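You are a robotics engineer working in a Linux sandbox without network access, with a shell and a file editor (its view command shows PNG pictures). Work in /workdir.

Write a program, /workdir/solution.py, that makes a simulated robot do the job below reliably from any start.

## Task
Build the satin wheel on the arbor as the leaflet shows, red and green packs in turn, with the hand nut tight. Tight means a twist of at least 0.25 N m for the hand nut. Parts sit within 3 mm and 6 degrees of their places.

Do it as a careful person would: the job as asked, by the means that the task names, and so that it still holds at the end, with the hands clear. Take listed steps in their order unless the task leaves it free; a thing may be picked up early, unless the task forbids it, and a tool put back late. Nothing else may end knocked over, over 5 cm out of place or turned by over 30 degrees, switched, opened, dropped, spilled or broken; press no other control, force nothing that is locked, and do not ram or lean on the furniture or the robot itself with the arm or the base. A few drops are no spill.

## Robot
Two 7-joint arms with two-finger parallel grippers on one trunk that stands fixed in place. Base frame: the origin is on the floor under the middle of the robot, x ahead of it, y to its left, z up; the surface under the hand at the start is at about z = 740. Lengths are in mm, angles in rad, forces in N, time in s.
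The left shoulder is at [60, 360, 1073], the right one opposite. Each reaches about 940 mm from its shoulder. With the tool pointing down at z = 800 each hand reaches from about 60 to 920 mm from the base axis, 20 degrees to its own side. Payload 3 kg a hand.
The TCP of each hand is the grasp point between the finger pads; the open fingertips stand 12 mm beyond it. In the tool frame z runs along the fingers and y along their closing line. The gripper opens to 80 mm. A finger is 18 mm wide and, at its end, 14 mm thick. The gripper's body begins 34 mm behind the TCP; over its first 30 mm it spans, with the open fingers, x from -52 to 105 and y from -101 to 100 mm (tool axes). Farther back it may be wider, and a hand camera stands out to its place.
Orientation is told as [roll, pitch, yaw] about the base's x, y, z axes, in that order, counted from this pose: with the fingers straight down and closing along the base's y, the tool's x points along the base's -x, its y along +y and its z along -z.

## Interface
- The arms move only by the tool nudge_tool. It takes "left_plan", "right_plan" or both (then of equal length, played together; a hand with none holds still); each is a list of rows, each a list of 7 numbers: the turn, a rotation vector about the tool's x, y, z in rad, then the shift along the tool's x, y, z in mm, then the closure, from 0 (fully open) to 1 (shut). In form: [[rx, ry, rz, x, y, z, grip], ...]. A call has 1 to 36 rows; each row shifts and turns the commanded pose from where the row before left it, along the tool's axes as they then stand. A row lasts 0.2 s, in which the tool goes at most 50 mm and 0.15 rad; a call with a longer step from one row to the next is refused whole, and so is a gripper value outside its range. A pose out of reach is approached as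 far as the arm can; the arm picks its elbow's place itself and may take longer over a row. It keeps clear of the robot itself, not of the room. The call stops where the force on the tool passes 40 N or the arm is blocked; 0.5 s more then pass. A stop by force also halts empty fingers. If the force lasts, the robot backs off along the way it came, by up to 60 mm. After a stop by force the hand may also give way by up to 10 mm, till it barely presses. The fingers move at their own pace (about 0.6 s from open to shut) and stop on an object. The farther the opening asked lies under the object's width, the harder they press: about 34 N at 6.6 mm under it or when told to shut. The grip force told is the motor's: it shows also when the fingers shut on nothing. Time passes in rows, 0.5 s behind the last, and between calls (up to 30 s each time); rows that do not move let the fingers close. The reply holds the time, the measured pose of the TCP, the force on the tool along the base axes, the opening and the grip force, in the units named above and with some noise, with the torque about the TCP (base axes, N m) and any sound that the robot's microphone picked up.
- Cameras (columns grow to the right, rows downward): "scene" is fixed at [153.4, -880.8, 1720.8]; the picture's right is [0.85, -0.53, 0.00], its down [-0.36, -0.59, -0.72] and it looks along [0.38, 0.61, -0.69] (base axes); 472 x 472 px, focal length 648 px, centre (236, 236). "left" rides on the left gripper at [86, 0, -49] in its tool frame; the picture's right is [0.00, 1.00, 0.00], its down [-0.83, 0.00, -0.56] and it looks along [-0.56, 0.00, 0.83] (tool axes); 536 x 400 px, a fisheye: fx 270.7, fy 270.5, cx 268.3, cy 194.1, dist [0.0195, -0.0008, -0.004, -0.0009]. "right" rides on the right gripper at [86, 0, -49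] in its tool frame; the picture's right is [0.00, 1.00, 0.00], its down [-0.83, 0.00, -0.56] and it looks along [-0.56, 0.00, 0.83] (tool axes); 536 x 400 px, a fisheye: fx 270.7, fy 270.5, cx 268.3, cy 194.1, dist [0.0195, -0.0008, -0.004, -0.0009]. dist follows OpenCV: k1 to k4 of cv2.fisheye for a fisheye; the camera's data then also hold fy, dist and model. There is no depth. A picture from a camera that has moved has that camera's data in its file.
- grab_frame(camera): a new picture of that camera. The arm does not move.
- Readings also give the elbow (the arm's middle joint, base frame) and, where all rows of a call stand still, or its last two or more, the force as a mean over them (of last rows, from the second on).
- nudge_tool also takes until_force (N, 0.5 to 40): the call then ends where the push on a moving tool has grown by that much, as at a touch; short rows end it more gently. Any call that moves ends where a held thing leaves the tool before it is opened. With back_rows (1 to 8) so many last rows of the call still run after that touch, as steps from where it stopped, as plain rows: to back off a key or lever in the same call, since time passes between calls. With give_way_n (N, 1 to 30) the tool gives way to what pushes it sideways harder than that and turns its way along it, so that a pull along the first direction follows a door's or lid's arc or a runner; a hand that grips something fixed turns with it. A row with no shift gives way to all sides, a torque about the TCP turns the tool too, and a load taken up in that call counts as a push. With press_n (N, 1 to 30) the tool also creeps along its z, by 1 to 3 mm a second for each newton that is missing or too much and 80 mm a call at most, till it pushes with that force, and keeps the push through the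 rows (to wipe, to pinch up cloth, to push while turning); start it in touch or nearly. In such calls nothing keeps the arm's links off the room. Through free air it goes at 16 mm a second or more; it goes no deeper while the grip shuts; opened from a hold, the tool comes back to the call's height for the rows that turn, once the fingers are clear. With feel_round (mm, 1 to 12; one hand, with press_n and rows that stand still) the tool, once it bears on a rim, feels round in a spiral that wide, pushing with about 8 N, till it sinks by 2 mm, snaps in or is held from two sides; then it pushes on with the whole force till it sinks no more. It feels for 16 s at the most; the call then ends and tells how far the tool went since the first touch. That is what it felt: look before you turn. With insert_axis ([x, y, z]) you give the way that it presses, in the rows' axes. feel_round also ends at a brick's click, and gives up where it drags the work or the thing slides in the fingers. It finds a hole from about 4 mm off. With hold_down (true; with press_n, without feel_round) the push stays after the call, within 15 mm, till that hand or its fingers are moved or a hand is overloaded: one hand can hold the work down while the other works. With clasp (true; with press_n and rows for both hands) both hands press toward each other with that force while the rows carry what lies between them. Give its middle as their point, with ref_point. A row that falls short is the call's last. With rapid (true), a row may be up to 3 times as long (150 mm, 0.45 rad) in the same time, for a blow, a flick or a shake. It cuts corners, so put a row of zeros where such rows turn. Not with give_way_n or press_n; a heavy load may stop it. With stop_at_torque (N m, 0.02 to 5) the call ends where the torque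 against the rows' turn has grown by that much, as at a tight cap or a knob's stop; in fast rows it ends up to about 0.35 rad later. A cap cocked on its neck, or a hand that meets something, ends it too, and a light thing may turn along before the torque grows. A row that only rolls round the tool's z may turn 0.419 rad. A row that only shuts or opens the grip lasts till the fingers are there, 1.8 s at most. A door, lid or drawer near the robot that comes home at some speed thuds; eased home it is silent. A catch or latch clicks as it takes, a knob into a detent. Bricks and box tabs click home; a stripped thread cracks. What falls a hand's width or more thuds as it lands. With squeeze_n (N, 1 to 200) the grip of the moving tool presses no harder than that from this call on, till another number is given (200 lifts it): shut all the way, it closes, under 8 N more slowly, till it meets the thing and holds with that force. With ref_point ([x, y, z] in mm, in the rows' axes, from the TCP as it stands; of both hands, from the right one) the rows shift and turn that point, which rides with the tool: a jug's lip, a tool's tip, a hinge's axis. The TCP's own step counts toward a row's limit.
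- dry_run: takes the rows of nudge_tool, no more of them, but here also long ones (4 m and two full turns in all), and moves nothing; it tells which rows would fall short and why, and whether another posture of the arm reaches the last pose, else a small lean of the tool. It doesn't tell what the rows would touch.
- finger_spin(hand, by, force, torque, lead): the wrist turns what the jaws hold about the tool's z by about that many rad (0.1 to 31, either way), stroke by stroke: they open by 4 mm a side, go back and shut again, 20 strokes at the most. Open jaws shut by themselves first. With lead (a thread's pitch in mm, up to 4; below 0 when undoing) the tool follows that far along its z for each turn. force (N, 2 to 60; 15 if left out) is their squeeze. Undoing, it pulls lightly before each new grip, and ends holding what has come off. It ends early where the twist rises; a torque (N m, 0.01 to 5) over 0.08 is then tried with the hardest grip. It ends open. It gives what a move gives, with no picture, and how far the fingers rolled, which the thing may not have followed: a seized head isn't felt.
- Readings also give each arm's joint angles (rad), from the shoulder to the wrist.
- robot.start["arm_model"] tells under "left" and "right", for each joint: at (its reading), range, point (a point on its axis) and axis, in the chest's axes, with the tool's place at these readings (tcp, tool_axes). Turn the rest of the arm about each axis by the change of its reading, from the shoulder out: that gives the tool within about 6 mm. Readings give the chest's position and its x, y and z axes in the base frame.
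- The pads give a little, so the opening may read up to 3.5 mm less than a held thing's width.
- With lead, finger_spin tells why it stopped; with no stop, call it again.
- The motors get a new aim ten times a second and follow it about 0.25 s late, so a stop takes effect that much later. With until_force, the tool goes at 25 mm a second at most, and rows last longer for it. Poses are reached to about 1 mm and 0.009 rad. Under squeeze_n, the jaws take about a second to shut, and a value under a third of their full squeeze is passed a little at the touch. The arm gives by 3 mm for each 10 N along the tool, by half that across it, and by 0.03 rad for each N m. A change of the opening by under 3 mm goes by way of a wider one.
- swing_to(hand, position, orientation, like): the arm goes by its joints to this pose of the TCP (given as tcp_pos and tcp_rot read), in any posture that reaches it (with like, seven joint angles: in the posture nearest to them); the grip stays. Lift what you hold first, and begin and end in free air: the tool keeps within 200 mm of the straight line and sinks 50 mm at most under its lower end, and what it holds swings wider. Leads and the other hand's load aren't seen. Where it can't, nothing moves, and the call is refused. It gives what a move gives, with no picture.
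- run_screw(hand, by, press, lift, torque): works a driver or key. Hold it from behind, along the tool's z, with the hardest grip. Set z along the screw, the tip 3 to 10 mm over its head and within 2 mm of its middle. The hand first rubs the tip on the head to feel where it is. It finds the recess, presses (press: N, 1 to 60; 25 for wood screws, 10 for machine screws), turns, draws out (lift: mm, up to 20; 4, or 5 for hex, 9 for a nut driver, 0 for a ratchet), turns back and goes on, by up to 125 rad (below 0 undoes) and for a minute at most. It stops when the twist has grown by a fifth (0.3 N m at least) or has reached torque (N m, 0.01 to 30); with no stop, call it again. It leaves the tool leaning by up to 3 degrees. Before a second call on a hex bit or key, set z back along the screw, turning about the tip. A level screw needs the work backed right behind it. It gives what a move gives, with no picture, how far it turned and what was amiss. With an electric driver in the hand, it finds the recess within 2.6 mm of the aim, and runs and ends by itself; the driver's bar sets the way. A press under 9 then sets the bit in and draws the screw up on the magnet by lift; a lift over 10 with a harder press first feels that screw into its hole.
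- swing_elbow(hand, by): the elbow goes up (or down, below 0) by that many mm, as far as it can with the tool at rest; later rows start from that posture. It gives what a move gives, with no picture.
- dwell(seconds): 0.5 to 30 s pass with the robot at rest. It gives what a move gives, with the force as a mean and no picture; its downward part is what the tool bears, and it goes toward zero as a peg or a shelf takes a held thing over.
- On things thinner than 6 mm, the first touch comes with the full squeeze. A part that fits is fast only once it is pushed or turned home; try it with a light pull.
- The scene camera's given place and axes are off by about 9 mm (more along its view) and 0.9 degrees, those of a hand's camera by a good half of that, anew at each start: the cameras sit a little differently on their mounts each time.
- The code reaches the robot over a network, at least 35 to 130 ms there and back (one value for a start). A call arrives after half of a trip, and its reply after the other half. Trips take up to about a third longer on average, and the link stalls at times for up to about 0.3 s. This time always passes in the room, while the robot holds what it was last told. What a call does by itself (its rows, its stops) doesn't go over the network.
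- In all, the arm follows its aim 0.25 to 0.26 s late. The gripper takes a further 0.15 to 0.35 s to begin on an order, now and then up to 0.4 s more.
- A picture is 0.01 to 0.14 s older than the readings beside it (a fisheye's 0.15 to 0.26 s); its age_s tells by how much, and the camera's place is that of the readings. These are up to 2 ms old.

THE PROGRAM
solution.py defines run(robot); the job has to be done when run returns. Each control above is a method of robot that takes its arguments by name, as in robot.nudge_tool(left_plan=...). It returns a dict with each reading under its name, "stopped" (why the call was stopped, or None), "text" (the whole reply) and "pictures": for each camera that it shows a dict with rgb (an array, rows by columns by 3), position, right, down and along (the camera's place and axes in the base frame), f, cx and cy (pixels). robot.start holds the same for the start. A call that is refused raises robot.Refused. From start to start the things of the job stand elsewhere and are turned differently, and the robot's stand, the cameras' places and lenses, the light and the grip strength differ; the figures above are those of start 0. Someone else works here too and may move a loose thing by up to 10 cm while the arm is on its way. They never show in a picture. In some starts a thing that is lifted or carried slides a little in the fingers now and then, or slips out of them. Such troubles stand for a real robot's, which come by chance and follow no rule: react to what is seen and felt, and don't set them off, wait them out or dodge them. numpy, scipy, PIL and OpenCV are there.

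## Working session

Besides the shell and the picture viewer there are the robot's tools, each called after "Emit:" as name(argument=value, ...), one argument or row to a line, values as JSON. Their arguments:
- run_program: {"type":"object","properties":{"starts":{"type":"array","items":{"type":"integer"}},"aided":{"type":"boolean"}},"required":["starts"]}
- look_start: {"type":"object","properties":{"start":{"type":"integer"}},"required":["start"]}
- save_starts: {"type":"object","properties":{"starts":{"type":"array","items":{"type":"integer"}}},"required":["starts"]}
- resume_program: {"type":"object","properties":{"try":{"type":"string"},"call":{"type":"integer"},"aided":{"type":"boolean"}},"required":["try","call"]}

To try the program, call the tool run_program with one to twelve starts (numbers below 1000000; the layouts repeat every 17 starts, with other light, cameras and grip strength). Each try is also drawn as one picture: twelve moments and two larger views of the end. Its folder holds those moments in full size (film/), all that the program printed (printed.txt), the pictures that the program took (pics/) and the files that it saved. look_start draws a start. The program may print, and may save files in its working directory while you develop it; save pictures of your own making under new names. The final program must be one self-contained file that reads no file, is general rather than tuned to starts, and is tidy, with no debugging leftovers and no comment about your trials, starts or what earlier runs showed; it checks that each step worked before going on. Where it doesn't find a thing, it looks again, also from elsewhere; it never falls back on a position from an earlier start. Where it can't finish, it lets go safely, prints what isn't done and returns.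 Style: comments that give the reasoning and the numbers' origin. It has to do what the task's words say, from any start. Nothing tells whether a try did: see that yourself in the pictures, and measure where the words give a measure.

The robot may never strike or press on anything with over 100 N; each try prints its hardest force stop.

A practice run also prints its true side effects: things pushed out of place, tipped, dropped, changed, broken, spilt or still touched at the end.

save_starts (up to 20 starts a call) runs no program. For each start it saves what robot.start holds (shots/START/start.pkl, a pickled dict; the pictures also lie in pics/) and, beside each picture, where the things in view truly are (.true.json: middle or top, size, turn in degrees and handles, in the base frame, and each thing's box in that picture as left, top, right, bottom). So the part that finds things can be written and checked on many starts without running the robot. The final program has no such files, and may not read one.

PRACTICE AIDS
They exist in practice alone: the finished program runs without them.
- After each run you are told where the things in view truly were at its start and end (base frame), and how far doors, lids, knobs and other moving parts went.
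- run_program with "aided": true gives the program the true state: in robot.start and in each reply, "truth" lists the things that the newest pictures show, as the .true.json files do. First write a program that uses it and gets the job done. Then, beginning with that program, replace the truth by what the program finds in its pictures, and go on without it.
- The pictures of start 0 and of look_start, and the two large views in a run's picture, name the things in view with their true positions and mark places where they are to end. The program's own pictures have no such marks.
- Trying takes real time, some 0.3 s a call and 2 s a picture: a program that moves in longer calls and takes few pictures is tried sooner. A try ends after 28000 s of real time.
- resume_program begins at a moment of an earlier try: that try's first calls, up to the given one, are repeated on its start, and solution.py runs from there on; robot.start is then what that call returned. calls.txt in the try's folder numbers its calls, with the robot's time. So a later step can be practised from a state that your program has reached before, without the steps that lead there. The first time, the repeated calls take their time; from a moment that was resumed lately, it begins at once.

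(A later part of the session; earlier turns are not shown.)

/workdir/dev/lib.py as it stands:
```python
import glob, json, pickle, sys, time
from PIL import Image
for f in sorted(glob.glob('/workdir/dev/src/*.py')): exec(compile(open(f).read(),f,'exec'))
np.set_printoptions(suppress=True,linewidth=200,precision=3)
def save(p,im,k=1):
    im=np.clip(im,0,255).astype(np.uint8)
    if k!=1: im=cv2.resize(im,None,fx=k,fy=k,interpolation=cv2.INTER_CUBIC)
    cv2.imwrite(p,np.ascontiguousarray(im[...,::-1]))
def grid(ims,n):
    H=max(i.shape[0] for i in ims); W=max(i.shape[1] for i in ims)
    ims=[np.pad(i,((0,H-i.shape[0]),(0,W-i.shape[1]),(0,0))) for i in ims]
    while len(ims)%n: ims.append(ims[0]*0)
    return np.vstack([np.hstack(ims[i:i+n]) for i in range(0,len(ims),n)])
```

```bash
cd /workdir && cat dev/src/50_arm.py dev/src/60_plan.py
```

```text
# ----------------------------------------------------------------------------
# The arms
# ----------------------------------------------------------------------------

# Link lengths, from the arm model in robot.start: shoulder to elbow, elbow to wrist, the
# forearm's axis against that chord, the wrist's offset, and from there to the TCP.
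UPPER_ARM, FOREARM, FOREARM_KINK, WRIST_OFFSET, HAND_LENGTH = 326.6, 392.8, 12.1 * DEG, 88.0, 207.0
ROW_SHIFT, ROW_TURN, MOST_ROWS = 45.0, 0.14, 36  # just inside nudge_tool's limits
STILL = 3  # rows at rest after which a picture and the readings agree
BODY_SKIN = np.vstack([solid.skin(16 if solid.rounded else 8) for solid in BODY])
WRIST_SKIN = 75 * unit(Solid(np.eye(4), (1, 1, 1)).skin(0.5))  # a ball round the wrist's joints
Posture = collections.namedtuple("Posture", "slack bend skew roll wrist")


class Setback(Exception):
    """A step has not gone as planned."""


def tool_at(x, y, z, yaw):
    return shift(x, y, z) @ turn(z=yaw) @ FINGERS_DOWN


def tilt_and_yaw(tool):
    """The tool's attitude as a yaw about the vertical, then a tilt (a rotation vector)."""
    axis = np.array([tool[1, 2], -tool[0, 2], 0.0])
    tilt = unit(axis) * math.atan2(np.linalg.norm(axis), -tool[2, 2])
    return tilt, heading(turn(*-tilt) @ tool @ FINGERS_DOWN)


@functools.lru_cache(None)
def finger_skin(opening):
    return np.vstack([solid.skin(6) for solid in finger_solids(opening)])


class Link:
    """The line to the robot. It keeps the newest readings, which cover both arms."""

    def __init__(self, robot):
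        self.robot, self.readings = robot, robot.start

    def ask(self, control, **arguments):
        try:
            return getattr(self.robot, control)(**arguments)
        except self.robot.Refused as refusal:
            raise Setback(f"{control} was refused: {refusal}") from None

    def do(self, control, **arguments):
        """Call a control that moves. Returns why it stopped early, if it did."""
        self.readings = self.ask(control, **arguments)
        return self.readings["stopped"]


class Load(Part):
    """A part in the fingers: its pose in the tool's frame, and where it lay."""

    def __init__(self, kind, pose, width, origin):
        super().__init__(kind, pose)
        self.width, self.origin, self.held = width, origin, pose  # held: the pose before any slide


class Arm:
    def __init__(self, link, name):
        self.link, self.name, self.side = link, name, 1 if name == "left" else -1
        model = link.readings["arm_model"][name]
        self.shoulder = np.add(model["point"][0], link.readings["chest position"])
        self.roll_range = model["range"][6]
        self.rest_pose = tool_at(460, self.side * 520, 1050, 0)  # out of the other arm's way
        self.closure, self.load = 0.0, None
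        self.barred = []  # poses that the robot has said it cannot reach
        picture = link.readings["pictures"][name]
        self.camera = Camera(picture, self.pose)
        self.first_view = View(picture, self.camera, self.pose, self.opening)

    def reading(self, what):
        return self.link.readings[f"{self.name}_{what}"]

    @property
    def pose(self):
        pose = shift(*self.reading("tcp_pos"))
        pose[:3, :3] = Rotation.from_euler("xyz", self.reading("tcp_rot")).as_matrix()
        return pose @ FINGERS_DOWN

    @property
    def opening(self):
        return self.reading("grip_width")

    def posture(self, tool):
        """With the elbow up: the reach left over, the wrist's bend and skew, joint 7, and the wrist's place."""
        down = tool[:3, 2]
        root = tool[:3, 3] - HAND_LENGTH * down - self.shoulder
        forearm = unit(root)
        # With a nearly straight wrist the forearm tells little about the way the wrist faces;
        # the robot then keeps it facing outward and moves the elbow instead.
        outward = 0.7 * unit(root * [1, 1, 0]) + 0.3 * UP * (down @ unit(root * [1, 1, 0]))
        for _ in range(3):
            out = forearm + outward
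            out = unit(out - (out @ down) * down)
            line = root - WRIST_OFFSET * out
            span = max(100.0, math.sqrt(line @ line))
            line = line / span
            dip = FOREARM_KINK + math.acos(min(1.0, (FOREARM ** 2 + span ** 2 - UPPER_ARM ** 2) / (2 * FOREARM * span)))
            forearm = line * math.cos(dip) - unit(UP - line[2] * line) * math.sin(dip)
        ahead, along = forearm @ out, forearm @ down
        roll, middle = self.side * math.atan2(-out @ tool[:3, 1], -out @ tool[:3, 0]), sum(self.roll_range) / 2
        return Posture(UPPER_ARM + FOREARM - span, math.atan2(ahead, along),
                       math.sqrt(max(0.0, 1 - ahead ** 2 - along ** 2)), wrap(roll - middle),
                       self.shoulder + span * line)

    def strain(self, tool):
        """How awkward a pose is; a tilt of 20 degrees counts 1. Infinite for one out of easy reach."""
        if tool[2, 2] > -math.cos(66 * DEG):
            return math.inf
        slack, bend, skew, roll, _ = self.posture(tool)
        stop = (self.roll_range[1] - self.roll_range[0]) / 2
        if (slack < 5 or not -0.15 < bend < 2.5 or skew > 0.25 or abs(roll) > stop - 0.35
                or any(apart(tool, pose) < 25 and askew(tool, pose) < 0.2 for pose in self.barred)):
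            return math.inf
        return lean(tool) / (20 * DEG) + 0.5 * ramp(-slack, -45, -5) + 0.5 * ramp(abs(roll), 1.0, stop)

    def drawn_in(self, tool):
        """The pose, moved toward the shoulder if the arm would have to stretch for it."""
        while self.posture(tool).slack < 5:
            tool = shift(*(3 * unit((self.shoulder - tool[:3, 3]) * [1, 1, 0]))) @ tool
        return tool

    def skin(self, tool, opening):
        """Points on the fingers, the rest of the hand and the wrist, with the tool at that pose."""
        return np.vstack([apply(tool, finger_skin(round(opening))), apply(tool, BODY_SKIN),
                          self.posture(tool).wrist + WRIST_SKIN])

    def line(self, start, goal, stride=ROW_SHIFT):
        """The poses, one for each row, of a straight move that turns the way joint 7 can."""
        (tilt0, yaw0), (tilt1, yaw1) = tilt_and_yaw(start), tilt_and_yaw(goal)
        rolled = self.side * (self.posture(goal).roll - self.posture(start).roll)
        swing = rolled + wrap(yaw1 - yaw0 - rolled)
        turned = math.hypot(swing, np.linalg.norm(tilt1 - tilt0))
        count = math.ceil(max(apart(start, goal), turned * ROW_SHIFT / ROW_TURN, 0.01) / stride)
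        return [shift(*(start[:3, 3] + share * (goal[:3, 3] - start[:3, 3])))
                @ turn(*(tilt0 + share * (tilt1 - tilt0))) @ turn(z=yaw0 + share * swing) @ FINGERS_DOWN
                for share in np.arange(1, count + 1) / count]

    def path(self, goals, stride=ROW_SHIFT):
        """Lines from here through the goals, with a row at rest in each corner so that none is cut."""
        poses = [self.pose]
        for goal in goals:
            poses += self.line(poses[-1], goal, stride) + [goal]
        return poses[1:-1]

    def rows(self, poses):
        return [[float(v) for v in np.roll(between(a, b), 3)] + [self.closure]
                for a, b in zip([self.pose] + poses, poses)]

    def can_follow(self, goals):
        rows = self.rows(self.path(goals, 4 * ROW_SHIFT))
        return "fall short" not in self.link.ask("dry_run", **{f"{self.name}_plan": rows})["text"]

    def play(self, poses, rest=0, **options):
        """Go through the poses and stand still for some rows. Returns why it stopped early, if it did."""
        rows = self.rows(poses) + [[0.0] * 6 + [self.closure]] * rest
        for first in range(0, len(rows), MOST_ROWS):
            stopped = self.link.do("nudge_tool", **{f"{self.name}_plan": rows[first:first + MOST_ROWS]}, **options)
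            self.check_grip()
            if stopped:
                return stopped
        return None

    def check_grip(self):
        """The pads give by up to 3.5 mm, so a grip that reads 5 mm off holds something else or nothing."""
        if self.load and abs(self.opening - self.load.width) > 5:
            name, self.load.width = self.load.kind.name, self.opening
            if self.opening < 3:
                self.load = None
            raise Setback(f"the {name} is not held as it should be")

    def misses(self, goal, mm, rad):
        return apart(self.pose, goal) > mm or askew(self.pose, goal) > rad

    def go(self, *goals, stride=ROW_SHIFT, rest=0):
        """Move through free air, and make sure of having arrived."""
        stopped = self.play(self.path(goals, stride), rest)
        # Rows follow the commanded axes, which are up to 0.009 rad off: a long move ends some mm off.
        if not stopped and self.misses(goals[-1], 3.5, 0.02):
            stopped = self.play(self.path(goals[-1:], stride), rest)
        if stopped or self.misses(goals[-1], 6, 0.05):
            raise Setback(f"the {self.name} arm did not arrive: {stopped or 'out of reach'}")

    def feel(self, goal, force, stride=5.0):
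        """Move slowly until that force is met. Returns how far above the goal that stopped the tool."""
        stopped = self.play(self.path([goal], stride), until_force=force)
        return self.pose[2, 3] - goal[2, 3] if stopped else 0.0

    def settle(self, goal):
        """A move ends a millimetre or two off; a few corrections mostly halve that."""
        for _ in range(3):
            if np.linalg.norm(goal[:2, 3] - self.pose[:2, 3]) > 0.6:
                self.go(goal, rest=1)

    def aim_fingers(self, opening):
        """The opening that the fingers take during the next move."""
        self.closure = float(np.clip(1 - opening / FULL_OPENING, 0, 1))

    def set_opening(self, opening):
        self.aim_fingers(opening)
        self.play([], 1)

    def look(self):
        picture = self.link.ask("grab_frame", camera=self.name)["pictures"][self.name]
        return View(picture, self.camera, self.pose, self.opening)


# ----------------------------------------------------------------------------
# The bench, and the choice of arm, grasp and place
# ----------------------------------------------------------------------------

ORDER = [FLANGE, HUB] + 4 * [RED] + 4 * [GREEN] + [FLANGE, COLLAR, NUT]  # the leaflet's steps 2 to 8
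PACK_RADIUS = Hub.CHAMBER - Pack.HEAD.middle[0]  # from the axis to a mounted pack's origin
PALM_STOP = TABLE_Z + STUD_Z - 28  # lower than this, the palm (34 mm behind the TCP) nears the stud
WHEEL = Solid.cylinder(PACK_RADIUS + 30, SHOULDER_Z + 10, SHOULDER_Z + 50)  # the room that the packs will take
LET_GO = 7.0  # the fingers open this much to let go; between mounted packs there is no room for more
HOVER = 60.0  # a part is looked at with the tool this far above its grasp


class Bench:
    """What is known of the table: the fixtures, the wheel so far and the loose parts."""

    def __init__(self):
        self.arbor = self.leaflet = self.hub = None
        self.racks, self.loose, self.rings = [], [], []
        self.packs = {}  # the mounted ones' kinds, by the hub's slot; red in the even slots

    def slot(self, k):
        return self.hub.pose @ turn(z=k * Hub.period) @ shift(PACK_RADIUS)

    @property
    def wheel_turn(self):
        """The angle from the plate's first side to slot 0."""
        return heading(inverse(self.arbor) @ self.hub.pose)

    @property
    def next_seat(self):
        """The pose of the next ring on the stack."""
        return raised(self.arbor, SHOULDER_Z + sum(ring.kind.height for ring in self.rings))

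    def fixtures(self):
        """The solids of all that is not loose."""
        solids = [solid for ring in self.rings for solid in ring.solids]
        for k, kind in self.packs.items():
            solids += placed(kind.solids, self.slot(k))
        for shape, pose in ((ARBOR, self.arbor), (LEAFLET, self.leaflet)):
            solids += [] if pose is None else placed(shape, pose)
        return solids

    def blockers(self, but=None):
        """The solids that can hide a part."""
        return self.fixtures() + [solid for part in self.loose if part is not but for solid in part.solids]

    def obstacles(self, but=None):
        return self.blockers(but) + [RACK.at(pose) for pose in self.racks]


class Place:
    """Where a part can be brought. For a pack's seat: the slot, and the wheel's turn that brings it there."""

    def __init__(self, pose, cost=0.0, slot=None, wheel_turn=0.0, solids=()):
        self.pose, self.cost, self.slot, self.wheel_turn, self.solids = pose, cost, slot, wheel_turn, list(solids)


Plan = collections.namedtuple("Plan", "part arm grasp opening place mounting")


def seats(bench, kind):
    """The places at which the next part can go on the arbor."""
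    if isinstance(kind, Ring):
        return [Place(bench.next_seat @ yaw) for yaw in yaws(8)]  # the hub's slots then suit the plate
    slots = range(kind is GREEN, 8, 2)
    places = []
    for k in slots:
        # If this slot is taken, a free one can be turned here; the others may all be full then.
        free = min((j for j in slots if j not in bench.packs), key=lambda j: abs(wrap(k - j, 8)))
        angle = wrap(k - free, 8) * Hub.period
        others = [solid for j in range(8) if j != k for solid in placed(Pack.solids, bench.slot(j))]
        places.append(Place(bench.slot(k), abs(angle), free, angle, others))
    return places


def free_spots(bench, part, count=5):
    """Bare spots on the table between the robot and the arbor, the easiest for both arms first."""
    solids = bench.obstacles(part) + [WHEEL.at(bench.arbor)]
    spots = lattice(np.arange(450, 700, 30), np.arange(-420, 421, 30), TABLE_Z).reshape(-1, 3)
    gap = np.min([solid.distance(spots + z * UP) for solid in solids for z in (5, 70)], axis=0)
    chosen = []
    for k in np.argsort(np.abs(spots[:, 1]) + spots[:, 0] - 4 * np.minimum(gap, 110)):
        if gap[k] > 60 and all(np.linalg.norm(spots[k] - spot) > 80 for spot in chosen):
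            chosen.append(spots[k])
    return chosen[:count]


def set_downs(bench, arms, part):
    """The places on the table at which a part can be put down, to be taken anew.

    Those are best where it stands upright and either arm can take it, above all the one nearer
    to the arbor. One grasp turns a part by a quarter at most, and only where the hand has room
    to lean; so a part that has fallen over may have to go through several stages.
    """
    kind, solids = part.kind, bench.obstacles(part)
    arms = sorted(arms, key=lambda arm: np.linalg.norm(arm.shoulder - bench.arbor[:3, 3]))
    places = []
    for stage in range(min(kind.stages, 1 + round(part.tip / (90 * DEG)))):
        stand = grounded(kind, tipped(stage * 90 * DEG))
        onward = [stand @ grasp.pose for grasp in kind.grasps(True) if lean(grasp.pose) < DEG][::3]
        if stage:
            onward = [shift(z=16) @ turn(y=48 * DEG) @ FINGERS_DOWN]
        for rank, spot in enumerate(free_spots(bench, part)):
            for yaw in yaws(12):
                tools = [shift(*spot) @ yaw @ tool for tool in onward]
                cost = 7 * stage + 0.2 * rank + sum(weight * min(2 + 2 * stage, *map(arm.strain, tools))
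                                                    for weight, arm in zip((1.0, 0.4), arms))
                cost += min(3, tightness(arms[0], tools[0], FULL_OPENING, solids)) if stage else 0
                places += [Place(shift(*spot) @ yaw @ stand @ end, cost) for end in kind.ends]
    return places


def tool_for(kind, pose, grasp, mounting):
    """The tool's pose when it lets go of a part.

    A ring slides down the rest of the shaft by itself. On the table, a part rocks into place from
    10 degrees off, so a hand that would have to lean far is spared that much.
    """
    tool = pose @ grasp
    if mounting and isinstance(kind, Ring):
        return at_height(tool, max(tool[2, 3] + 1, PALM_STOP))
    if not mounting and -math.cos(30 * DEG) < tool[2, 2] < 0:
        foot = shift(*Part(kind, pose).middle[:2], TABLE_Z)
        ease = foot @ turn(*-10 * DEG * unit(tilt_and_yaw(tool)[0])) @ inverse(foot)
        return raised(ease @ tool, Part(kind, pose).lowest - Part(kind, ease @ pose).lowest)
    return tool


def tightness(arm, tool, opening, solids):
    """The cost of having little room on the way straight down to a pose; infinite for none."""
    skin = arm.skin(tool, opening)
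    fingers = len(finger_skin(round(opening)))
    if min(skin[:fingers, 2].min() - 1, skin[fingers:, 2].min() - 3.5) < TABLE_Z:
        return math.inf
    least = math.inf
    for z in (0, 30, 60, 90):
        least = min(least, room(skin + z * UP, solids, 10))
        if least < 1.5:
            return math.inf
    return 1.5 * ramp(-least, -7.5, -1.5)


def picks(arms, parts, mounting):
    """Strain, part, arm and grasp for each way in which an arm reaches a part, the easiest first."""
    found = []
    for part in parts:
        for grasp in part.kind.grasps(mounting):
            tool = part.pose @ grasp.pose
            if tool[2, 2] > -0.4:
                continue
            # The fingertips stay 1.5 mm above whatever the part lies on.
            tips = apply(tool, finger_skin(round(grasp.width)))[:, 2].min()
            tool = raised(tool, max(0.0, part.lowest + 1.5 - tips))
            for arm in arms:
                strain = arm.strain(tool) + (grasp.width > part.kind.width)  # a pack's ends give less hold
                if strain < math.inf and arm.strain(raised(tool, HOVER)) < math.inf:
                    found.append((strain, part, arm, Grasp(inverse(part.pose) @ tool, grasp.width)))
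    return sorted(found, key=lambda pick: pick[0])


def hemmed_in(bench, arms, part):
    """Whether the finished wheel would leave no easy way to take the part."""
    wheel = [WHEEL.at(bench.arbor)]
    if apart(part.pose, bench.arbor) > 170:
        return False
    if room(part.skin * [1, 1, 0] + wheel[0].middle * UP, wheel) < 4:
        return True
    return not any(strain + tightness(arm, part.pose @ grasp.pose, grasp.width + 10, bench.obstacles() + wheel) < 2
                   for strain, _, arm, grasp in picks(arms, [part], False) if strain < 2)


def best_plan(bench, arms, parts, mounting):
    """The cheapest way to bring one of the parts to its seat, or else to where it is easier to take."""
    kind, solids = parts[0].kind, bench.obstacles()
    places = seats(bench, kind) if mounting else set_downs(bench, arms, parts[0])
    best, bound = None, math.inf
    for cost, part, arm, grasp in picks(arms, parts, mounting):
        if cost >= bound:
            break
        # A wide opening forgives errors, a narrow one fits between neighbours.
        extra, opening = min((tightness(arm, part.pose @ grasp.pose, grasp.width + play, solids), grasp.width + play)
                             for play in (10, 16))
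        cost += extra
        if cost >= bound:
            continue
        tools = [(tool_for(kind, place.pose, grasp.pose, mounting), place) for place in places
                 if cost + place.cost < bound and (place.pose @ grasp.pose)[2, 2] < -0.3]
        for total, tool, place in sorted(((cost + place.cost + arm.strain(tool), tool, place) for tool, place in tools),
                                         key=lambda option: option[0]):
            if total >= bound:
                break
            if (arm.strain(raised(tool, HOVER)) < math.inf
                    and tightness(arm, tool, grasp.width + LET_GO, solids + place.solids) < math.inf):
                best, bound = Plan(part, arm, grasp, opening, place, mounting), total
    return best


def best_turn(bench, arms, angle):
    """The arm and its tool's arc that turn the wheel by one of the packs; by half the angle, if all is too much."""
    grasps = [grasp.pose for grasp in RED.grasps(False) if grasp.width == Pack.width and lean(grasp.pose) < 0.5]
    options = []
    for arm, k, grasp, share in itertools.product(arms, bench.packs, grasps, (1, 0.5, 0.25)):
        arc = [bench.slot(k + step / Hub.period) @ grasp
               for step in np.linspace(0, share * angle, math.ceil(abs(share * angle) / 0.1) + 1)]
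        options.append((max(map(arm.strain, arc[::3] + arc[-1:])) + 1 / share, arm, k, arc))
    for strain, arm, k, arc in sorted(options, key=lambda option: option[0]):
        clear = all(tightness(arm, tool, Pack.width + LET_GO, solids) < math.inf for tool, solids in (
            (arc[0], bench.obstacles()), (arc[-1], placed(LEAFLET, bench.leaflet) if bench.leaflet is not None else [])))
        if strain < math.inf and clear and arm.strain(raised(arc[0], HOVER)) < math.inf:
            return arm, arc
    return None, None
```

```bash
cd /workdir && cat dev/src/80_job.py; cat dev/harness.py
```

```text
# ----------------------------------------------------------------------------
# The job
# ----------------------------------------------------------------------------

# Tool poses (x, y toward the arm's own side, yaw in degrees), 270 mm over the table. They are chosen
# so that each spot within reach is seen steeply from at least two sides.
SURVEY = ((520, 100, 0), (720, 40, -60), (800, 220, 30), (760, 340, 60), (760, 340, -60), (720, 460, -90),
          (480, 400, 0))
SURVEY_Z = TABLE_Z + 270
# Views round the arbor for calibration: yaw, pitch, how far short of the axis, and height.
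ROUND_THE_ARBOR = ((90, 0, 0, 175), (0, 0, 45, 175), (0, 20, -20, 185), (-90, 0, 0, 175), (-180, 0, -20, 175))
TIGHT, PITCH = 0.4, 1.75  # N m, with a margin over the task's 0.25; the pitch of an M12 thread
MOST_STEPS = 14  # moves and setbacks allowed for one part


class Job:
    def __init__(self, robot):
        self.link = Link(robot)
        self.arms = [Arm(self.link, "left"), Arm(self.link, "right")]
        self.bench = Bench()
        self.todo = list(ORDER)
        self.surveys, self.in_doubt = 0, False

    # Moving about

    def travel(self, arm, tool, above=0.0):
        """Bring the tool over a pose, with the other arm out of the way."""
        for other in self.arms:
            if other is not arm and apart(other.pose, other.rest_pose) > 20:
                self.route(other, other.rest_pose)
        self.route(arm, tool, above)

    def route(self, arm, tool, above=0.0):
        """Up, across and down, and no higher than is needed: what slips should not fall far."""
        start, goal, solids = arm.pose, raised(tool, above), self.bench.obstacles()
        opening = max(arm.opening, FULL_OPENING * (1 - arm.closure))
        load = arm.load.skin if arm.load else np.zeros((1, 3))
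        for z in np.arange(min(start[2, 3], goal[2, 3]), TABLE_Z + 400, 20):
            corners = [pose if pose[2, 3] >= z else arm.drawn_in(at_height(pose, z)) for pose in (start, goal)]
            if all(room(np.vstack([arm.skin(pose, opening), apply(pose, load)]), solids) > 18
                   for pose in corners + arm.line(*corners)):
                if arm.can_follow(corners + [goal, tool]):
                    return arm.go(*corners, goal, rest=STILL)
                break
        arm.barred.append(tool)
        raise Setback(f"the {arm.name} arm has no free way")

    # Looking

    def survey(self):
        """Pictures of the whole table, each time from somewhat other places."""
        views, other = [], self.surveys % 3
        self.surveys += 1
        for arm in self.arms:
            arm.aim_fingers(FULL_OPENING)
            for x, y, yaw in SURVEY:
                self.travel(arm, tool_at(x - 30 * other, arm.side * y, SURVEY_Z, arm.side * (yaw - 20 * other) * DEG))
                views.append(arm.look())
        return views

    def look_round_arbor(self, arm, poses=ROUND_THE_ARBOR):
        outward = unit((self.bench.arbor[:3, 3] - arm.shoulder) * [1, 1, 0])
        views = []
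        for yaw, pitch, short, z in poses:
            tool = (shift(*self.bench.arbor[:2, 3], TABLE_Z + z)
                    @ turn(z=math.atan2(outward[1], outward[0]) + arm.side * yaw * DEG)
                    @ shift(-short) @ turn(y=pitch * DEG) @ FINGERS_DOWN)
            self.travel(arm, arm.drawn_in(tool))
            views.append(arm.look())
        return views

    def get_bearings(self):
        """Find the arbor, calibrate both cameras on it, and find the rest."""
        bench, views = self.bench, [arm.first_view for arm in self.arms]
        for _ in range(3):
            views += self.survey()
            bench.arbor, bench.leaflet = find_arbor(views), find_leaflet(views)
            if bench.arbor is not None and bench.leaflet is not None:
                break
        if bench.arbor is None:
            raise Setback("the arbor was not found")
        found = []
        for arm in self.arms[::-1]:
            close = self.look_round_arbor(arm)
            arbor, share = calibrate(close, bench.arbor)
            if share < 0.7:
                raise Setback(f"the {arm.name} camera does not see the arbor as it should")
            # Views from farther off then pin down the way that the camera points.
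            far = [view for view in views if view.camera is arm.camera and apart(view.pose, arbor) < 420]
            found.append(calibrate(close + far, arbor)[0])
            views += close
        bench.arbor = found[0] @ step(between(*found) / 2)
        self.take_stock(views)

    def take_stock(self, views):
        bench, leaflet = self.bench, find_leaflet(views)
        bench.leaflet = bench.leaflet if leaflet is None else leaflet
        bench.racks = find_racks(views)
        bench.loose = find_parts(views, bench.fixtures(), bench.racks, self.todo)

    def read_wheel(self, views, held=()):
        """Bring the wheel's turn up to date: the slots give it within 45 degrees, the packs' colours the rest."""
        bench = self.bench
        blockers = [solid for solid in bench.fixtures() if solid.middle[2] > bench.hub.middle[2] + 1
                    or solid.extent[2] > HUB.height] + list(held)
        hub = Part(HUB, bench.hub.pose)
        turn_hub(hub, views, blockers)
        if refine(hub, views, blockers, (0.3, 0.3, 0, 0, 0, 0.1), (6, 4, 3, 2, 2)) < HUB.sure:
            raise Setback("the hub's slots are not seen")

        def agreement(pose):
            total = 0.0
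            for (k, kind), view in itertools.product(bench.packs.items(), views):
                top = apply(pose @ turn(z=k * Hub.period), lattice(np.arange(42, 75, 4), [0], Pack.height)[:, 0])
                pixels = view.project(top)
                seen = view.usable(pixels) & ~hidden(view.eye, top, blockers)
                total += (seen * (sample(view.likeness(kind.colour), pixels) - 0.7)).clip(None, 0).mean()
            return total

        ways = [hub.pose @ turn(z=k * Hub.period) for k in range(8)]
        best = max(ways, key=lambda pose: agreement(pose) + 0.3 * (pose is ways[0]))
        bench.hub.pose = shift(*best[:2, 3], bench.hub.pose[2, 3]) @ turn(z=heading(best))

    def find_on_arbor(self, kind, seat, views):
        """The part, if the pictures show one on that seat or stuck on the way down to it."""
        fixtures = self.bench.fixtures()
        for z, yaw in itertools.product(range(0, 45, 8), yaws(4 if kind is NUT else 1, NUT.period)):
            part = Part(kind, raised(seat, z) @ yaw)
            if kind is HUB:
                turn_hub(part, views, fixtures)
            if refine(part, views, fixtures, ON_THE_ARBOR) > kind.sure:
                return part
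        return None

    def check_mounted(self, views, slots):
        """Whether the next part is on its seat now. One that is stuck above it counts as loose."""
        bench, kind = self.bench, self.todo[0]
        if isinstance(kind, Pack):
            self.read_wheel(views)
        for k in slots if isinstance(kind, Pack) else [None]:
            seat = bench.next_seat if k is None else bench.slot(k)
            part = self.find_on_arbor(kind, seat, views)
            if part and part.pose[2, 3] > seat[2, 3] + 2.5:
                bench.loose.append(part)
            elif part:
                if k is None:
                    bench.rings.append(Part(kind, seat @ turn(z=wrap(heading(part.pose) - heading(seat), Hub.period))))
                    bench.hub = bench.rings[-1] if kind is HUB else bench.hub
                else:
                    bench.packs[k] = kind
                self.todo.pop(0)
                return True
        return False

    def look_at(self, part, arm):
        """Make sure of a loose part, and sharpen its pose, from where the arm is."""
        spread = ON_ITS_FLOOR if part.tip < DEG / 10 else ANYHOW
        if refine(part, [arm.look()], self.bench.blockers(part), spread, FROM_CLOSE) < part.kind.sure:
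            raise Setback(f"the {part.kind.name} is not where it should be")

    def check_load(self, arm, view):
        """Follow a slide in the fingers. False if the load is not seen there any more."""
        load, tool, blockers = arm.load, arm.pose, self.bench.fixtures()
        # One picture tells depth poorly, so a pose that still fits is kept.
        kept = Part(load.kind, tool @ load.pose)
        best, pose = refine(kept, [view], blockers, IN_THE_FINGERS / 10, (3, 2), tool) + 0.15, kept.pose
        for z, pitch in itertools.product((0, 5, 10), (0, 0.15, -0.15, 0.3, -0.3)):
            if best < 0.9:
                part = Part(load.kind, tool @ shift(z=z) @ turn(y=pitch) @ load.pose)
                share = refine(part, [view], blockers, IN_THE_FINGERS, FROM_CLOSE, tool)
                best, pose = (share, part.pose) if share > best else (best, pose)
        if best > load.kind.sure:
            load.pose = inverse(tool) @ pose
        return best > load.kind.sure

    # Handling

    def take(self, plan):
        """Look at the part from close by, grip it and lift it. False if the look calls for a new plan."""
        arm, part, grasp = plan.arm, plan.part, plan.grasp
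        arm.aim_fingers(plan.opening)
        self.travel(arm, part.pose @ grasp.pose, HOVER)
        expected = part.pose
        self.look_at(part, arm)
        if apart(expected, part.pose) > 4:
            return False
        tool = part.pose @ grasp.pose
        if arm.feel(tool, 10) > 3:
            raise Setback(f"something is in the way to the {part.kind.name}")
        # Shutting centres the part between the pads and squares it to them; the other errors stay.
        error = between(tool, arm.pose) * [1, 0, 1, 0, 1, 0]
        arm.set_opening(0)
        arm.load = Load(part.kind, inverse(grasp.pose @ step(error)), grasp.width, part.pose)
        self.bench.loose.remove(part)
        arm.check_grip()
        arm.go(raised(tool, HOVER / 2), stride=10)
        return True

    def let_go(self, arm, rise=HOVER):
        width, arm.load = arm.load.width, None
        arm.set_opening(width + LET_GO)
        arm.go(arm.drawn_in(raised(arm.pose, rise)), rest=STILL)

    def has_room(self, arm, tool, solids=()):
        """Whether the arm can let go of its load at that pose."""
        solids = self.bench.obstacles() + list(solids)
        return arm.strain(tool) + tightness(arm, tool, arm.load.width + LET_GO, solids) < math.inf

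    def put_down(self, arm, pose):
        """Set the load on the table in that pose. Returns the part, which may have settled otherwise."""
        kind = arm.load.kind
        tool = tool_for(kind, pose, inverse(arm.load.held), False)
        self.travel(arm, tool, HOVER / 2)
        # If the load has slid too far for the hand to follow, it is let down askew.
        if self.check_load(arm, arm.look()):
            better = tool_for(kind, pose, inverse(arm.load.pose), False)
            tool = better if self.has_room(arm, raised(better, 1)) else tool
        if arm.misses(raised(tool, HOVER / 2), 4, 0.03):
            arm.go(raised(tool, HOVER / 2))
        if not arm.feel(raised(tool, 4), 6):
            arm.feel(raised(tool, -1.5), 4, stride=1.5)
        self.let_go(arm)
        self.bench.loose.append(Part(kind, pose).right_way_up())
        return self.bench.loose[-1]

    def free_hand(self, arm):
        """After a setback: what the hand still holds goes back to where it came from."""
        if arm.load:
            self.put_down(arm, arm.load.origin)
        elif arm.pose[2, 3] < SURVEY_Z - 100:
            arm.set_opening(max(arm.opening, FULL_OPENING * (1 - arm.closure)))
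            arm.go(arm.drawn_in(raised(arm.pose, HOVER)))

    def thread(self, arm, end, mouth):
        """Lower the load to the tool pose end. That far above it, it meets the shaft or the slot."""
        if arm.feel(raised(end, mouth + 3), 8) > 2:
            return False
        arm.settle(raised(end, mouth + 3))
        # Slowly at first, as a stop takes effect 0.25 s late.
        if arm.feel(raised(end, mouth - 5), 8, stride=1.5) > 2:
            down = arm.pose[2, :3] * -1
            arm.play([], 2, press_n=10, feel_round=3, insert_axis=[float(v) for v in down])
            if arm.pose[2, 3] > end[2, 3] + mouth - 5:
                return False
            end = shift(*arm.pose[:2, 3] - end[:2, 3]) @ end
        return arm.pose[2, 3] < end[2, 3] + 1 or arm.feel(end, 10) < 2

    def mount(self, arm, place):
        """Put the load on its seat; a second and a third go each begin with a new look."""
        bench, kind = self.bench, arm.load.kind
        is_pack = isinstance(kind, Pack)
        seat = bench.slot(place.slot) if is_pack else place.pose
        # Heights over the seat: where a slot or the shaft begins to guide, and where the camera
        # sees a pack's foot past the stud, or a ring clears the stud.
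        mouth = HUB.height if is_pack else TABLE_Z + SHAFT_Z - seat[2, 3]
        clear = mouth + 32
        self.travel(arm, seat @ inverse(arm.load.pose), clear)
        for _ in range(3):
            view = arm.look()
            if not self.check_load(arm, view):
                raise Setback(f"the {kind.name} has shifted in the fingers")
            if is_pack:
                self.read_wheel([view], placed(arm.load.solids, arm.pose))
                seat = bench.slot(place.slot)
            tool, end = seat @ inverse(arm.load.pose), tool_for(kind, seat, inverse(arm.load.pose), True)
            if not self.has_room(arm, end, place.solids):
                raise Setback(f"the {kind.name} has slid too far to be put on")
            if kind is NUT:
                return self.screw_on(arm, tool)
            arm.go(raised(tool, clear))
            if self.thread(arm, end, tool[2, 3] + mouth - end[2, 3]):
                self.let_go(arm, TABLE_Z + 175 - arm.pose[2, 3])
                if not self.check_mounted([arm.look()], [place.slot]):
                    raise Setback(f"the {kind.name} is not seen on its seat")
                return
            arm.go(at_height(arm.pose, tool[2, 3] + clear), stride=10, rest=STILL)
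        raise Setback(f"the {kind.name} does not go on")

    def screw_on(self, arm, tool):
        """Set the nut on the stud and run it down until it is tight."""
        axis = at_height(self.bench.arbor, tool[2, 3]) @ turn(z=tilt_and_yaw(tool)[1] - heading(self.bench.arbor))
        axis = axis @ FINGERS_DOWN
        if apart(axis, tool) > 2 or askew(axis, tool) > 3 * DEG:
            raise Setback("the hand nut is not held along the tool's axis")
        start = TABLE_Z + STUD_Z - self.bench.next_seat[2, 3]
        arm.go(raised(axis, start + 3))
        arm.settle(raised(axis, start + 3))
        arm.feel(raised(axis, start - 8), 5, stride=1.5)
        arm.load = None
        for _ in range(6):
            stopped = self.link.do("finger_spin", hand=arm.name, by=31, lead=PITCH, torque=TIGHT)
            arm.aim_fingers(arm.opening)
            if stopped:
                break
        arm.go(at_height(arm.pose, TABLE_Z + 195), rest=STILL)
        if not (stopped and "torque" in stopped and self.check_mounted([arm.look()], [])):
            raise Setback("the hand nut is not tight")

    def turn_wheel(self, angle):
        """Turn the wheel by one of its packs, which the fingers hold loosely."""
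        bench = self.bench
        arm, arc = best_turn(bench, self.arms, angle)
        if arm is None:
            raise Setback("no pack can be reached to turn the wheel by")
        arm.aim_fingers(Pack.width + LET_GO)
        self.travel(arm, arc[0], HOVER)
        if arm.feel(arc[0], 8) > 3:
            raise Setback("the fingers do not go down between the packs")
        arm.set_opening(Pack.width + 1)
        stopped = arm.play(arc[1:], until_force=15)
        arm.set_opening(Pack.width + LET_GO)
        bench.hub.pose = bench.hub.pose @ turn(z=heading(arm.pose @ inverse(arc[0])))
        arm.go(arm.drawn_in(at_height(arm.pose, TABLE_Z + 175)), rest=STILL)
        self.read_wheel([arm.look()])
        if stopped:
            raise Setback("the wheel does not turn freely")

    # The steps

    def advance(self):
        """Do the next thing that brings the job on."""
        bench, kind = self.bench, self.todo[0]
        askance = wrap(bench.wheel_turn, math.pi / 2) if bench.packs else 0.0
        if kind is FLANGE and abs(askance) > 2.5 * DEG:
            return self.turn_wheel(-askance)  # on the leaflet, the red packs point to the plate's sides
        parts, plan = [part for part in bench.loose if part.kind is kind], None
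        if not parts:
            raise Setback(f"no {kind.name} is seen")
        if not bench.packs:
            # What the packs would cover is used first, or else moved out before they go in.
            for part in bench.loose:
                if plan is None and (part.kind is kind or kind is RED) and hemmed_in(bench, self.arms, part):
                    plan = (part.kind is kind and best_plan(bench, self.arms, [part], True)
                            or best_plan(bench, self.arms, [part], False))
        plan = plan or best_plan(bench, self.arms, parts, True) or best_plan(bench, self.arms, parts, False)
        if plan is None:
            raise Setback(f"there is no way to take the {kind.name}")
        if plan.place.wheel_turn:
            self.turn_wheel(plan.place.wheel_turn)
        elif self.take(plan):
            if plan.mounting:
                self.mount(plan.arm, plan.place)
            else:
                self.look_at(self.put_down(plan.arm, plan.place.pose), plan.arm)

    def look_again(self):
        """After a setback: empty the hands, see how far the wheel has got, and find the loose parts anew."""
        bench, kind = self.bench, self.todo[0]
        for arm in self.arms:
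            self.free_hand(arm)
        views = self.survey()
        nearer = min(self.arms, key=lambda arm: np.linalg.norm(arm.shoulder - bench.arbor[:3, 3]))
        close = self.look_round_arbor(nearer, ROUND_THE_ARBOR[::3])
        bench.loose = []
        if kind is not NUT:
            self.check_mounted(close, [k for k in range(kind is GREEN, 8, 2) if k not in bench.packs])
        stuck = bench.loose
        self.take_stock(views + close)
        bench.loose += stuck

    def build(self):
        self.get_bearings()
        while self.todo:
            left = len(self.todo)
            for _ in range(MOST_STEPS):
                try:
                    if self.in_doubt:
                        self.look_again()
                        self.in_doubt = False
                    else:
                        self.advance()
                except Setback as setback:
                    print(f"Setback: {setback}.")
                    self.in_doubt = True
                if len(self.todo) < left:
                    break
            else:
                raise Setback(f"the {self.todo[0].name} could not be mounted")

    def withdraw(self):
        """Leave both hands empty, open and clear of the work."""
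        for arm in sorted(self.arms, key=lambda arm: arm.pose[2, 3]):
            try:
                self.free_hand(arm)
                arm.aim_fingers(FULL_OPENING)
                self.route(arm, arm.rest_pose)
            except Setback as setback:
                print(f"While withdrawing: {setback}.")


def run(robot):
    job = Job(robot)
    try:
        job.build()
        print("The wheel is built and the hand nut is tight.")
    except Setback as setback:
        print(f"Stopped, as {setback}. Not mounted: {', '.join(kind.name for kind in job.todo)}.")
    job.withdraw()


# ======== development harness (not part of the final program) ========
import pickle, time, os, traceback
_TXT=open('debug.txt','w')
def dbg(*a): print(*a,file=_TXT,flush=True)
def _pack(r):
    r=dict(r)
    if r.get('pictures'):
        r['pictures']={k:dict(p,rgb=cv2.imencode('.png',np.asarray(p['rgb']))[1]) for k,p in r['pictures'].items()}
    return r
def _unpack(r):
    r=dict(r)
    if r.get('pictures'):
        r['pictures']={k:dict(p,rgb=cv2.imdecode(p['rgb'],1)) for k,p in r['pictures'].items()}
    return r
def _read(path):
    out=[]
    with open(path,'rb') as f:
        while True:
            try: out.append(pickle.load(f))
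            except EOFError: return out
class Recorder:
    def __init__(self,robot,old=()):
        self.real=robot; self.Refused=robot.Refused; self.old=list(old); self.f=open('rec.pkl','wb'); self.n=0
        self.start=_unpack(self.old.pop(0)[2]) if self.old else robot.start
        pickle.dump(('start',{},_pack(self.start)),self.f); self.truth=self.start.get('truth')
    def __getattr__(self,control):
        def call(**k):
            t0=time.time()
            if self.old:
                c,_,r=self.old.pop(0); assert c==control,(self.n,c,control); r=_unpack(r)
            else: r=getattr(self.real,control)(**k)
            self.n+=1; pickle.dump((control,k,_pack(r)),self.f); self.f.flush()
            h=k.get('hand') or k.get('camera') or ('left' if 'left_plan' in k else 'right')
            extra=[l for l in r['text'].split('\n') if l and not l.startswith(('left_','right_','chest','clock'))]
            if control=='grab_frame': self.truth=r.get('truth'); dbg(self.n,'look',h)
            elif control=='dry_run':
                if 'fall short' in r['text']: dbg(self.n,'dry',h,r['text'][:400])
            else: dbg(self.n,control[:5],h[0],r['clock'],len(k.get(h+'_plan',[])),r[h+'_tcp_pos'],r[h+'_tcp_rot'],'F',r[h+'_wrist_force'],'w',r[h+'_grip_width'],{a:b for a,b in k.items() if 'plan' not in a} or '',extra or '')
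            return r
        return call
_setback=Setback.__init__
def _sb(self,*a): dbg('SETBACK',*a,[f.name for f in traceback.extract_stack()[-6:-1]]); Exception.__init__(self,*a)
Setback.__init__=_sb
_NAMES={'wheel flange':'flange','slotted hub':'hub','red fleece pack':'red pack','green fleece pack':'green pack','brass collar':'brass collar','hand nut':'hand nut'}
_REC=[]
def _vs(part):
    T=[t for t in (_REC[0].truth or []) if _NAMES.get(t['name'])==part.kind.name]
    out=f"{part.middle.round(1)} yaw {heading(part.pose)/DEG:.1f} lean {lean(part.pose)/DEG:.1f}"
    if T:
        t=min(T,key=lambda t:np.linalg.norm(part.middle-t['centre'])); out+=f" ERR {(part.middle-t['centre']).round(1)} dyaw {wrap(heading(part.pose)/DEG-t['yaw'],part.kind.period/DEG) if part.kind.period else 0:.1f} tilt {t['tilt']}"
    return out
_refine=refine
def refine(part,views,blockers,spread,*a,**k):
    p0=part.pose; r=_refine(part,views,blockers,spread,*a,**k); who=traceback.extract_stack()[-2].name
    if who!='identify': dbg('   fit',who,part.kind.name,round(float(r),2),'moved',(between(p0,part.pose)*[1,1,1,57.3,57.3,57.3]).round(1),_vs(part))
    return r
_take=Job.take
def _tk(self,plan):
    dbg('PLAN',plan.part.kind.name,plan.part.middle.round(),plan.arm.name,'mount' if plan.mounting else 'restage',plan.place.pose[:3,3].round(),'slot',plan.place.slot,'w',plan.grasp.width,plan.opening,'tilt',round(lean(plan.part.pose@plan.grasp.pose)/DEG),round(lean(plan.place.pose@plan.grasp.pose)/DEG))
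    return _take(self,plan)
Job.take=_tk
_tw=Job.turn_wheel
def _t(self,a): dbg('TURN',round(a/DEG,1)); return _tw(self,a)
Job.turn_wheel=_t
_ts=Job.take_stock
def _s(self,v):
    _ts(self,v); dbg('STOCK',[(p.kind.name[:3],*p.middle.round().astype(int).tolist(),round(lean(p.pose)/DEG)) for p in self.bench.loose],'racks',len(self.bench.racks))
Job.take_stock=_s
_run=run
def run(robot):
    np.set_printoptions(suppress=True)
    old=()
    if os.path.exists('/workdir/dev/resume.txt'):
        name,n=open('/workdir/dev/resume.txt').read().split(); old=_read(f'/workdir/runs/{name}/rec.pkl')[:int(n)+1]
    _REC.append(Recorder(robot,old)); _run(_REC[0])
```

```bash
cd /workdir && cat dev/t16.py && cat dev/logs.py && ls runs
```

```text
exec(open('dev/logs.py').read())
_id=identify; DEBUG=[]
def identify(*a):
    r=_id(*a); DEBUG.extend(r); return r
def surveys(run,V):
    if run[:3]=='009': return [('all',V[:20]),('s0',V[2:10]),('s1',V[20:])]
    out=[('all',V[:20])]; n=0; start=0
    for l in open(f'runs/{run}/debug.txt'):
        w=l.split()
        if w and w[0].isdigit(): n=int(w[0])
        if w and w[0]=='SETBACK': start=n
        if w and w[0]=='STOCK' and start: out.append((n,[v for v in V if start<v.n<=n and v.tool[2,3]>900]))
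    return out
for run in sys.argv[1:]:
    V,arms,P,out=cal_views('runs/'+run); print(run); L0=find_leaflet(V[:20])
    for name,W in surveys(run,V):
        T=truths(W); M=[t for t in T if t['name'] in NAMES and np.hypot(*(t['centre'][:2]-P[:2,3]))<55 and t['centre'][2]>780]; T=[t for t in T if t not in M]
        t1=time.time(); R=find_racks(W); t2=time.time()
        DEBUG.clear(); parts=find_parts(W,placed(ARBOR,P)+placed(LEAFLET,L0)+[s for t in M for s in tpart(t).solids],R,ORDER); t3=time.time()
        print('  ',name,len(W),len(R),compare(parts,T),'%.0fs'%(t3-t1),' '.join(f"{p.kind.name[:2]}{'' if p in parts else '*'}{s*100:.0f}" for s,p in DEBUG if (s>0.35 and p not in parts) or (p in parts and s<0.85)),flush=True)
exec(open('/workdir/dev/lib.py').read())
def loadlog(path):
    L=pickle.load(open(path+'/log.pkl','rb')); cams={}; out=[]
    for d in L:
        if 'pic' not in d: continue
        if d['hand'] not in cams: cams[d['hand']]=Camera(d['pic'],d['tool'])
        v=View(d['pic'],cams[d['hand']],d['tool'],d['opening']); v.tag=d['tag']; v.hand=d['hand']; v.truth=d.get('truth'); v.q=d.get('q'); v.d=d
        out.append(v)
    return out,cams
def calibrated(path):
    A,cams=loadlog(path)
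    P0=find_arbor([v for v in A if v.tag in('start','survey')])
    Ps=[]
    for h in cams:
        P,share=calibrate([v for v in A if v.tag=='cal' and v.hand==h],P0); Ps.append((P,share))
    return A,cams,Ps

NAMES={'wheel flange':FLANGE,'slotted hub':HUB,'red fleece pack':RED,'green fleece pack':GREEN,'brass collar':COLLAR,'hand nut':NUT}
def truths(V):
    T={}
    for v in V:
        for t in v.truth or []: T[(t['name'],tuple(t['centre']))]=t
    return list(T.values())
def compare(parts,T):
    out=[]; used=set()
    for t in T:
        if t['name'] not in NAMES: continue
        k=NAMES[t['name']]; c=[p for p in parts if p.kind is k]
        p=min(c,key=lambda p:np.linalg.norm(p.middle-t['centre'])) if c else None
        if p is None or np.linalg.norm(p.middle-t['centre'])>25: out.append(('MISSING',t['name'],t['centre'])); continue
        used.add(id(p)); e=p.middle-t['centre']; dy=wrap(heading(p.pose)-t['yaw']*DEG,k.period)/DEG if k.period else 0; dt=lean(p.pose)/DEG-t['tilt']
        if abs(e).max()>1.6 or abs(dy)>3 or abs(dt)>3: out.append((k.name,t['centre'],e.round(1),round(dy,1),round(dt,1)))
    return out+[('EXTRA',p.kind.name,p.middle.round()) for p in parts if id(p) not in used]
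def overlay(v,parts,k=2):
    im=cv2.resize(np.clip(v.rgb*1.25,0,255).astype(np.uint8),None,fx=k,fy=k,interpolation=cv2.INTER_CUBIC)
    for p in parts:
        for e in p.kind.edges(apply(inverse(p.pose),v.eye)):
            for q in v.project(apply(p.pose,e.points)): cv2.circle(im,tuple(int(x) for x in ((q+0.5)*k-0.5).round()),0 if k<3 else 1,(255,0,255) if e.colour else (0,255,255),-1)
    return im
def read_rec(path):
    out=[]
    with open(path+'/rec.pkl','rb') as f:
        while True:
            try: c,k,r=pickle.load(f)
            except EOFError: return out
            if r.get('pictures'): r['pictures']={h:dict(p,rgb=cv2.imdecode(p['rgb'],1)) for h,p in r['pictures'].items()}
            out.append((c,k,r))
class Replay:
    class Refused(Exception): pass
    def __init__(self,path): self.L=read_rec(path); self.start=self.L[0][2]; self.n=0; self.truths=[self.start.get('truth')]
    def __getattr__(self,control):
        def call(**k):
            self.n+=1; c,_,r=self.L[self.n]; assert c==control,(self.n,c,control)
            if c=='grab_frame': self.truths.append(r.get('truth'))
            return r
        return call
def all_views(path):
    """every picture of a run as a View (cameras not yet calibrated)"""
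    L=read_rec(path); R=type('R',(),dict(start=L[0][2],Refused=Exception))(); link=Link(R); arms={h:Arm(link,h) for h in('left','right')}; V=[]
    for a in arms.values(): v=a.first_view; v.n=0; v.hand=a.name; v.truth=L[0][2].get('truth'); V.append(v)
    for n,(c,k,r) in enumerate(L):
        if c=='grab_frame':
            a=arms[k['camera']]; v=View(r['pictures'][a.name],a.camera,a.pose,a.opening); v.n=n; v.hand=a.name; v.truth=r.get('truth'); V.append(v)
        elif c not in('start','dry_run'): link.readings=r
    return V,arms
def cal_views(path):
    import os
    V,arms=all_views(path); c=path+'/cal.pkl'
    if not os.path.exists(c):
        m=10 if path.split("/")[-1][:3]<"011" else 16; P0=find_arbor(V[:m]); out={}
        for h,close in (("right",V[m:m+5]),("left",V[m+5:m+10])):
            P,sh=calibrate(close,P0); P,sh2=calibrate(close+[v for v in V[:m] if v.hand==h and apart(v.pose,P)<420],P); out[h]=(arms[h].camera.mount,P,sh,sh2)
        pickle.dump(out,open(c,'wb'))
    out=pickle.load(open(c,'rb'))
    for h in arms: arms[h].camera.mount=out[h][0]
    return V,arms,out['left'][1]@step(between(out['left'][1],out['right'][1])/2),out
def tpart(t):
    k=NAMES[t['name']]; return Part(k,shift(*t['centre'])@turn(z=t['yaw']*DEG)@shift(z=-k.height/2))
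def fits(run):
    """(picture number, who, kind name, share, estimate text) for the fits in a debug log"""
    n=0; out=[]
    for l in open(f'runs/{run}/debug.txt'):
        w=l.split()
        if len(w)>1 and w[1]=='look': n=int(w[0])
        if w and w[0]=='fit' and (not out or out[-1][:2]!=(n,w[1])): out.append((n,w[1],w[2]))
    return out
def near_truth(v,name,dz):
    c=[t for t in v.truth if name in t['name'] and t['name'] in NAMES]
    return min(c,key=lambda t:np.linalg.norm(np.subtract(t['centre'],v.tool[:3,3]-[0,0,dz]))) if c else None
def crop(v,p,k=4,half=(45,110),draw=True,gain=1.5):
    c=v.project(p.middle); x0,y0=int(c[0]-half[0]),int(c[1]-half[1]); x0=max(0,x0); y0=min(max(0,y0),400-2*half[1])
    im=np.clip(255*(v.rgb[y0:y0+2*half[1],x0:x0+2*half[0]]/255*gain)**0.7,0,255).astype(np.uint8); im=cv2.resize(im,None,fx=k,fy=k,interpolation=cv2.INTER_CUBIC)
    if draw:
        for e in p.kind.edges(apply(inverse(p.pose),v.eye)):
            s=Sighting(v,p.pose,e,[],2); good=s.points[np.abs(s.misses(p.pose))<1.2]
            for pts,col in ((e.points,(255,0,255)),(good,(0,255,255))):
                for q in v.project(apply(p.pose,pts)): cv2.circle(im,tuple(int(x) for x in ((q-[x0,y0]+0.5)*k-0.5).round()),1,col,-1)
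    return im
002_start1
003_start0
004_start0
005_start0
006_start0
006_start1
006_start12
006_start15
006_start2
006_start4
006_start5
006_start8
007_start0
007_start3
008_start0
009_start1
009_start12
009_start13
009_start15
010_start10
010_start5
011_start1
011_start10
011_start12
011_start5
```

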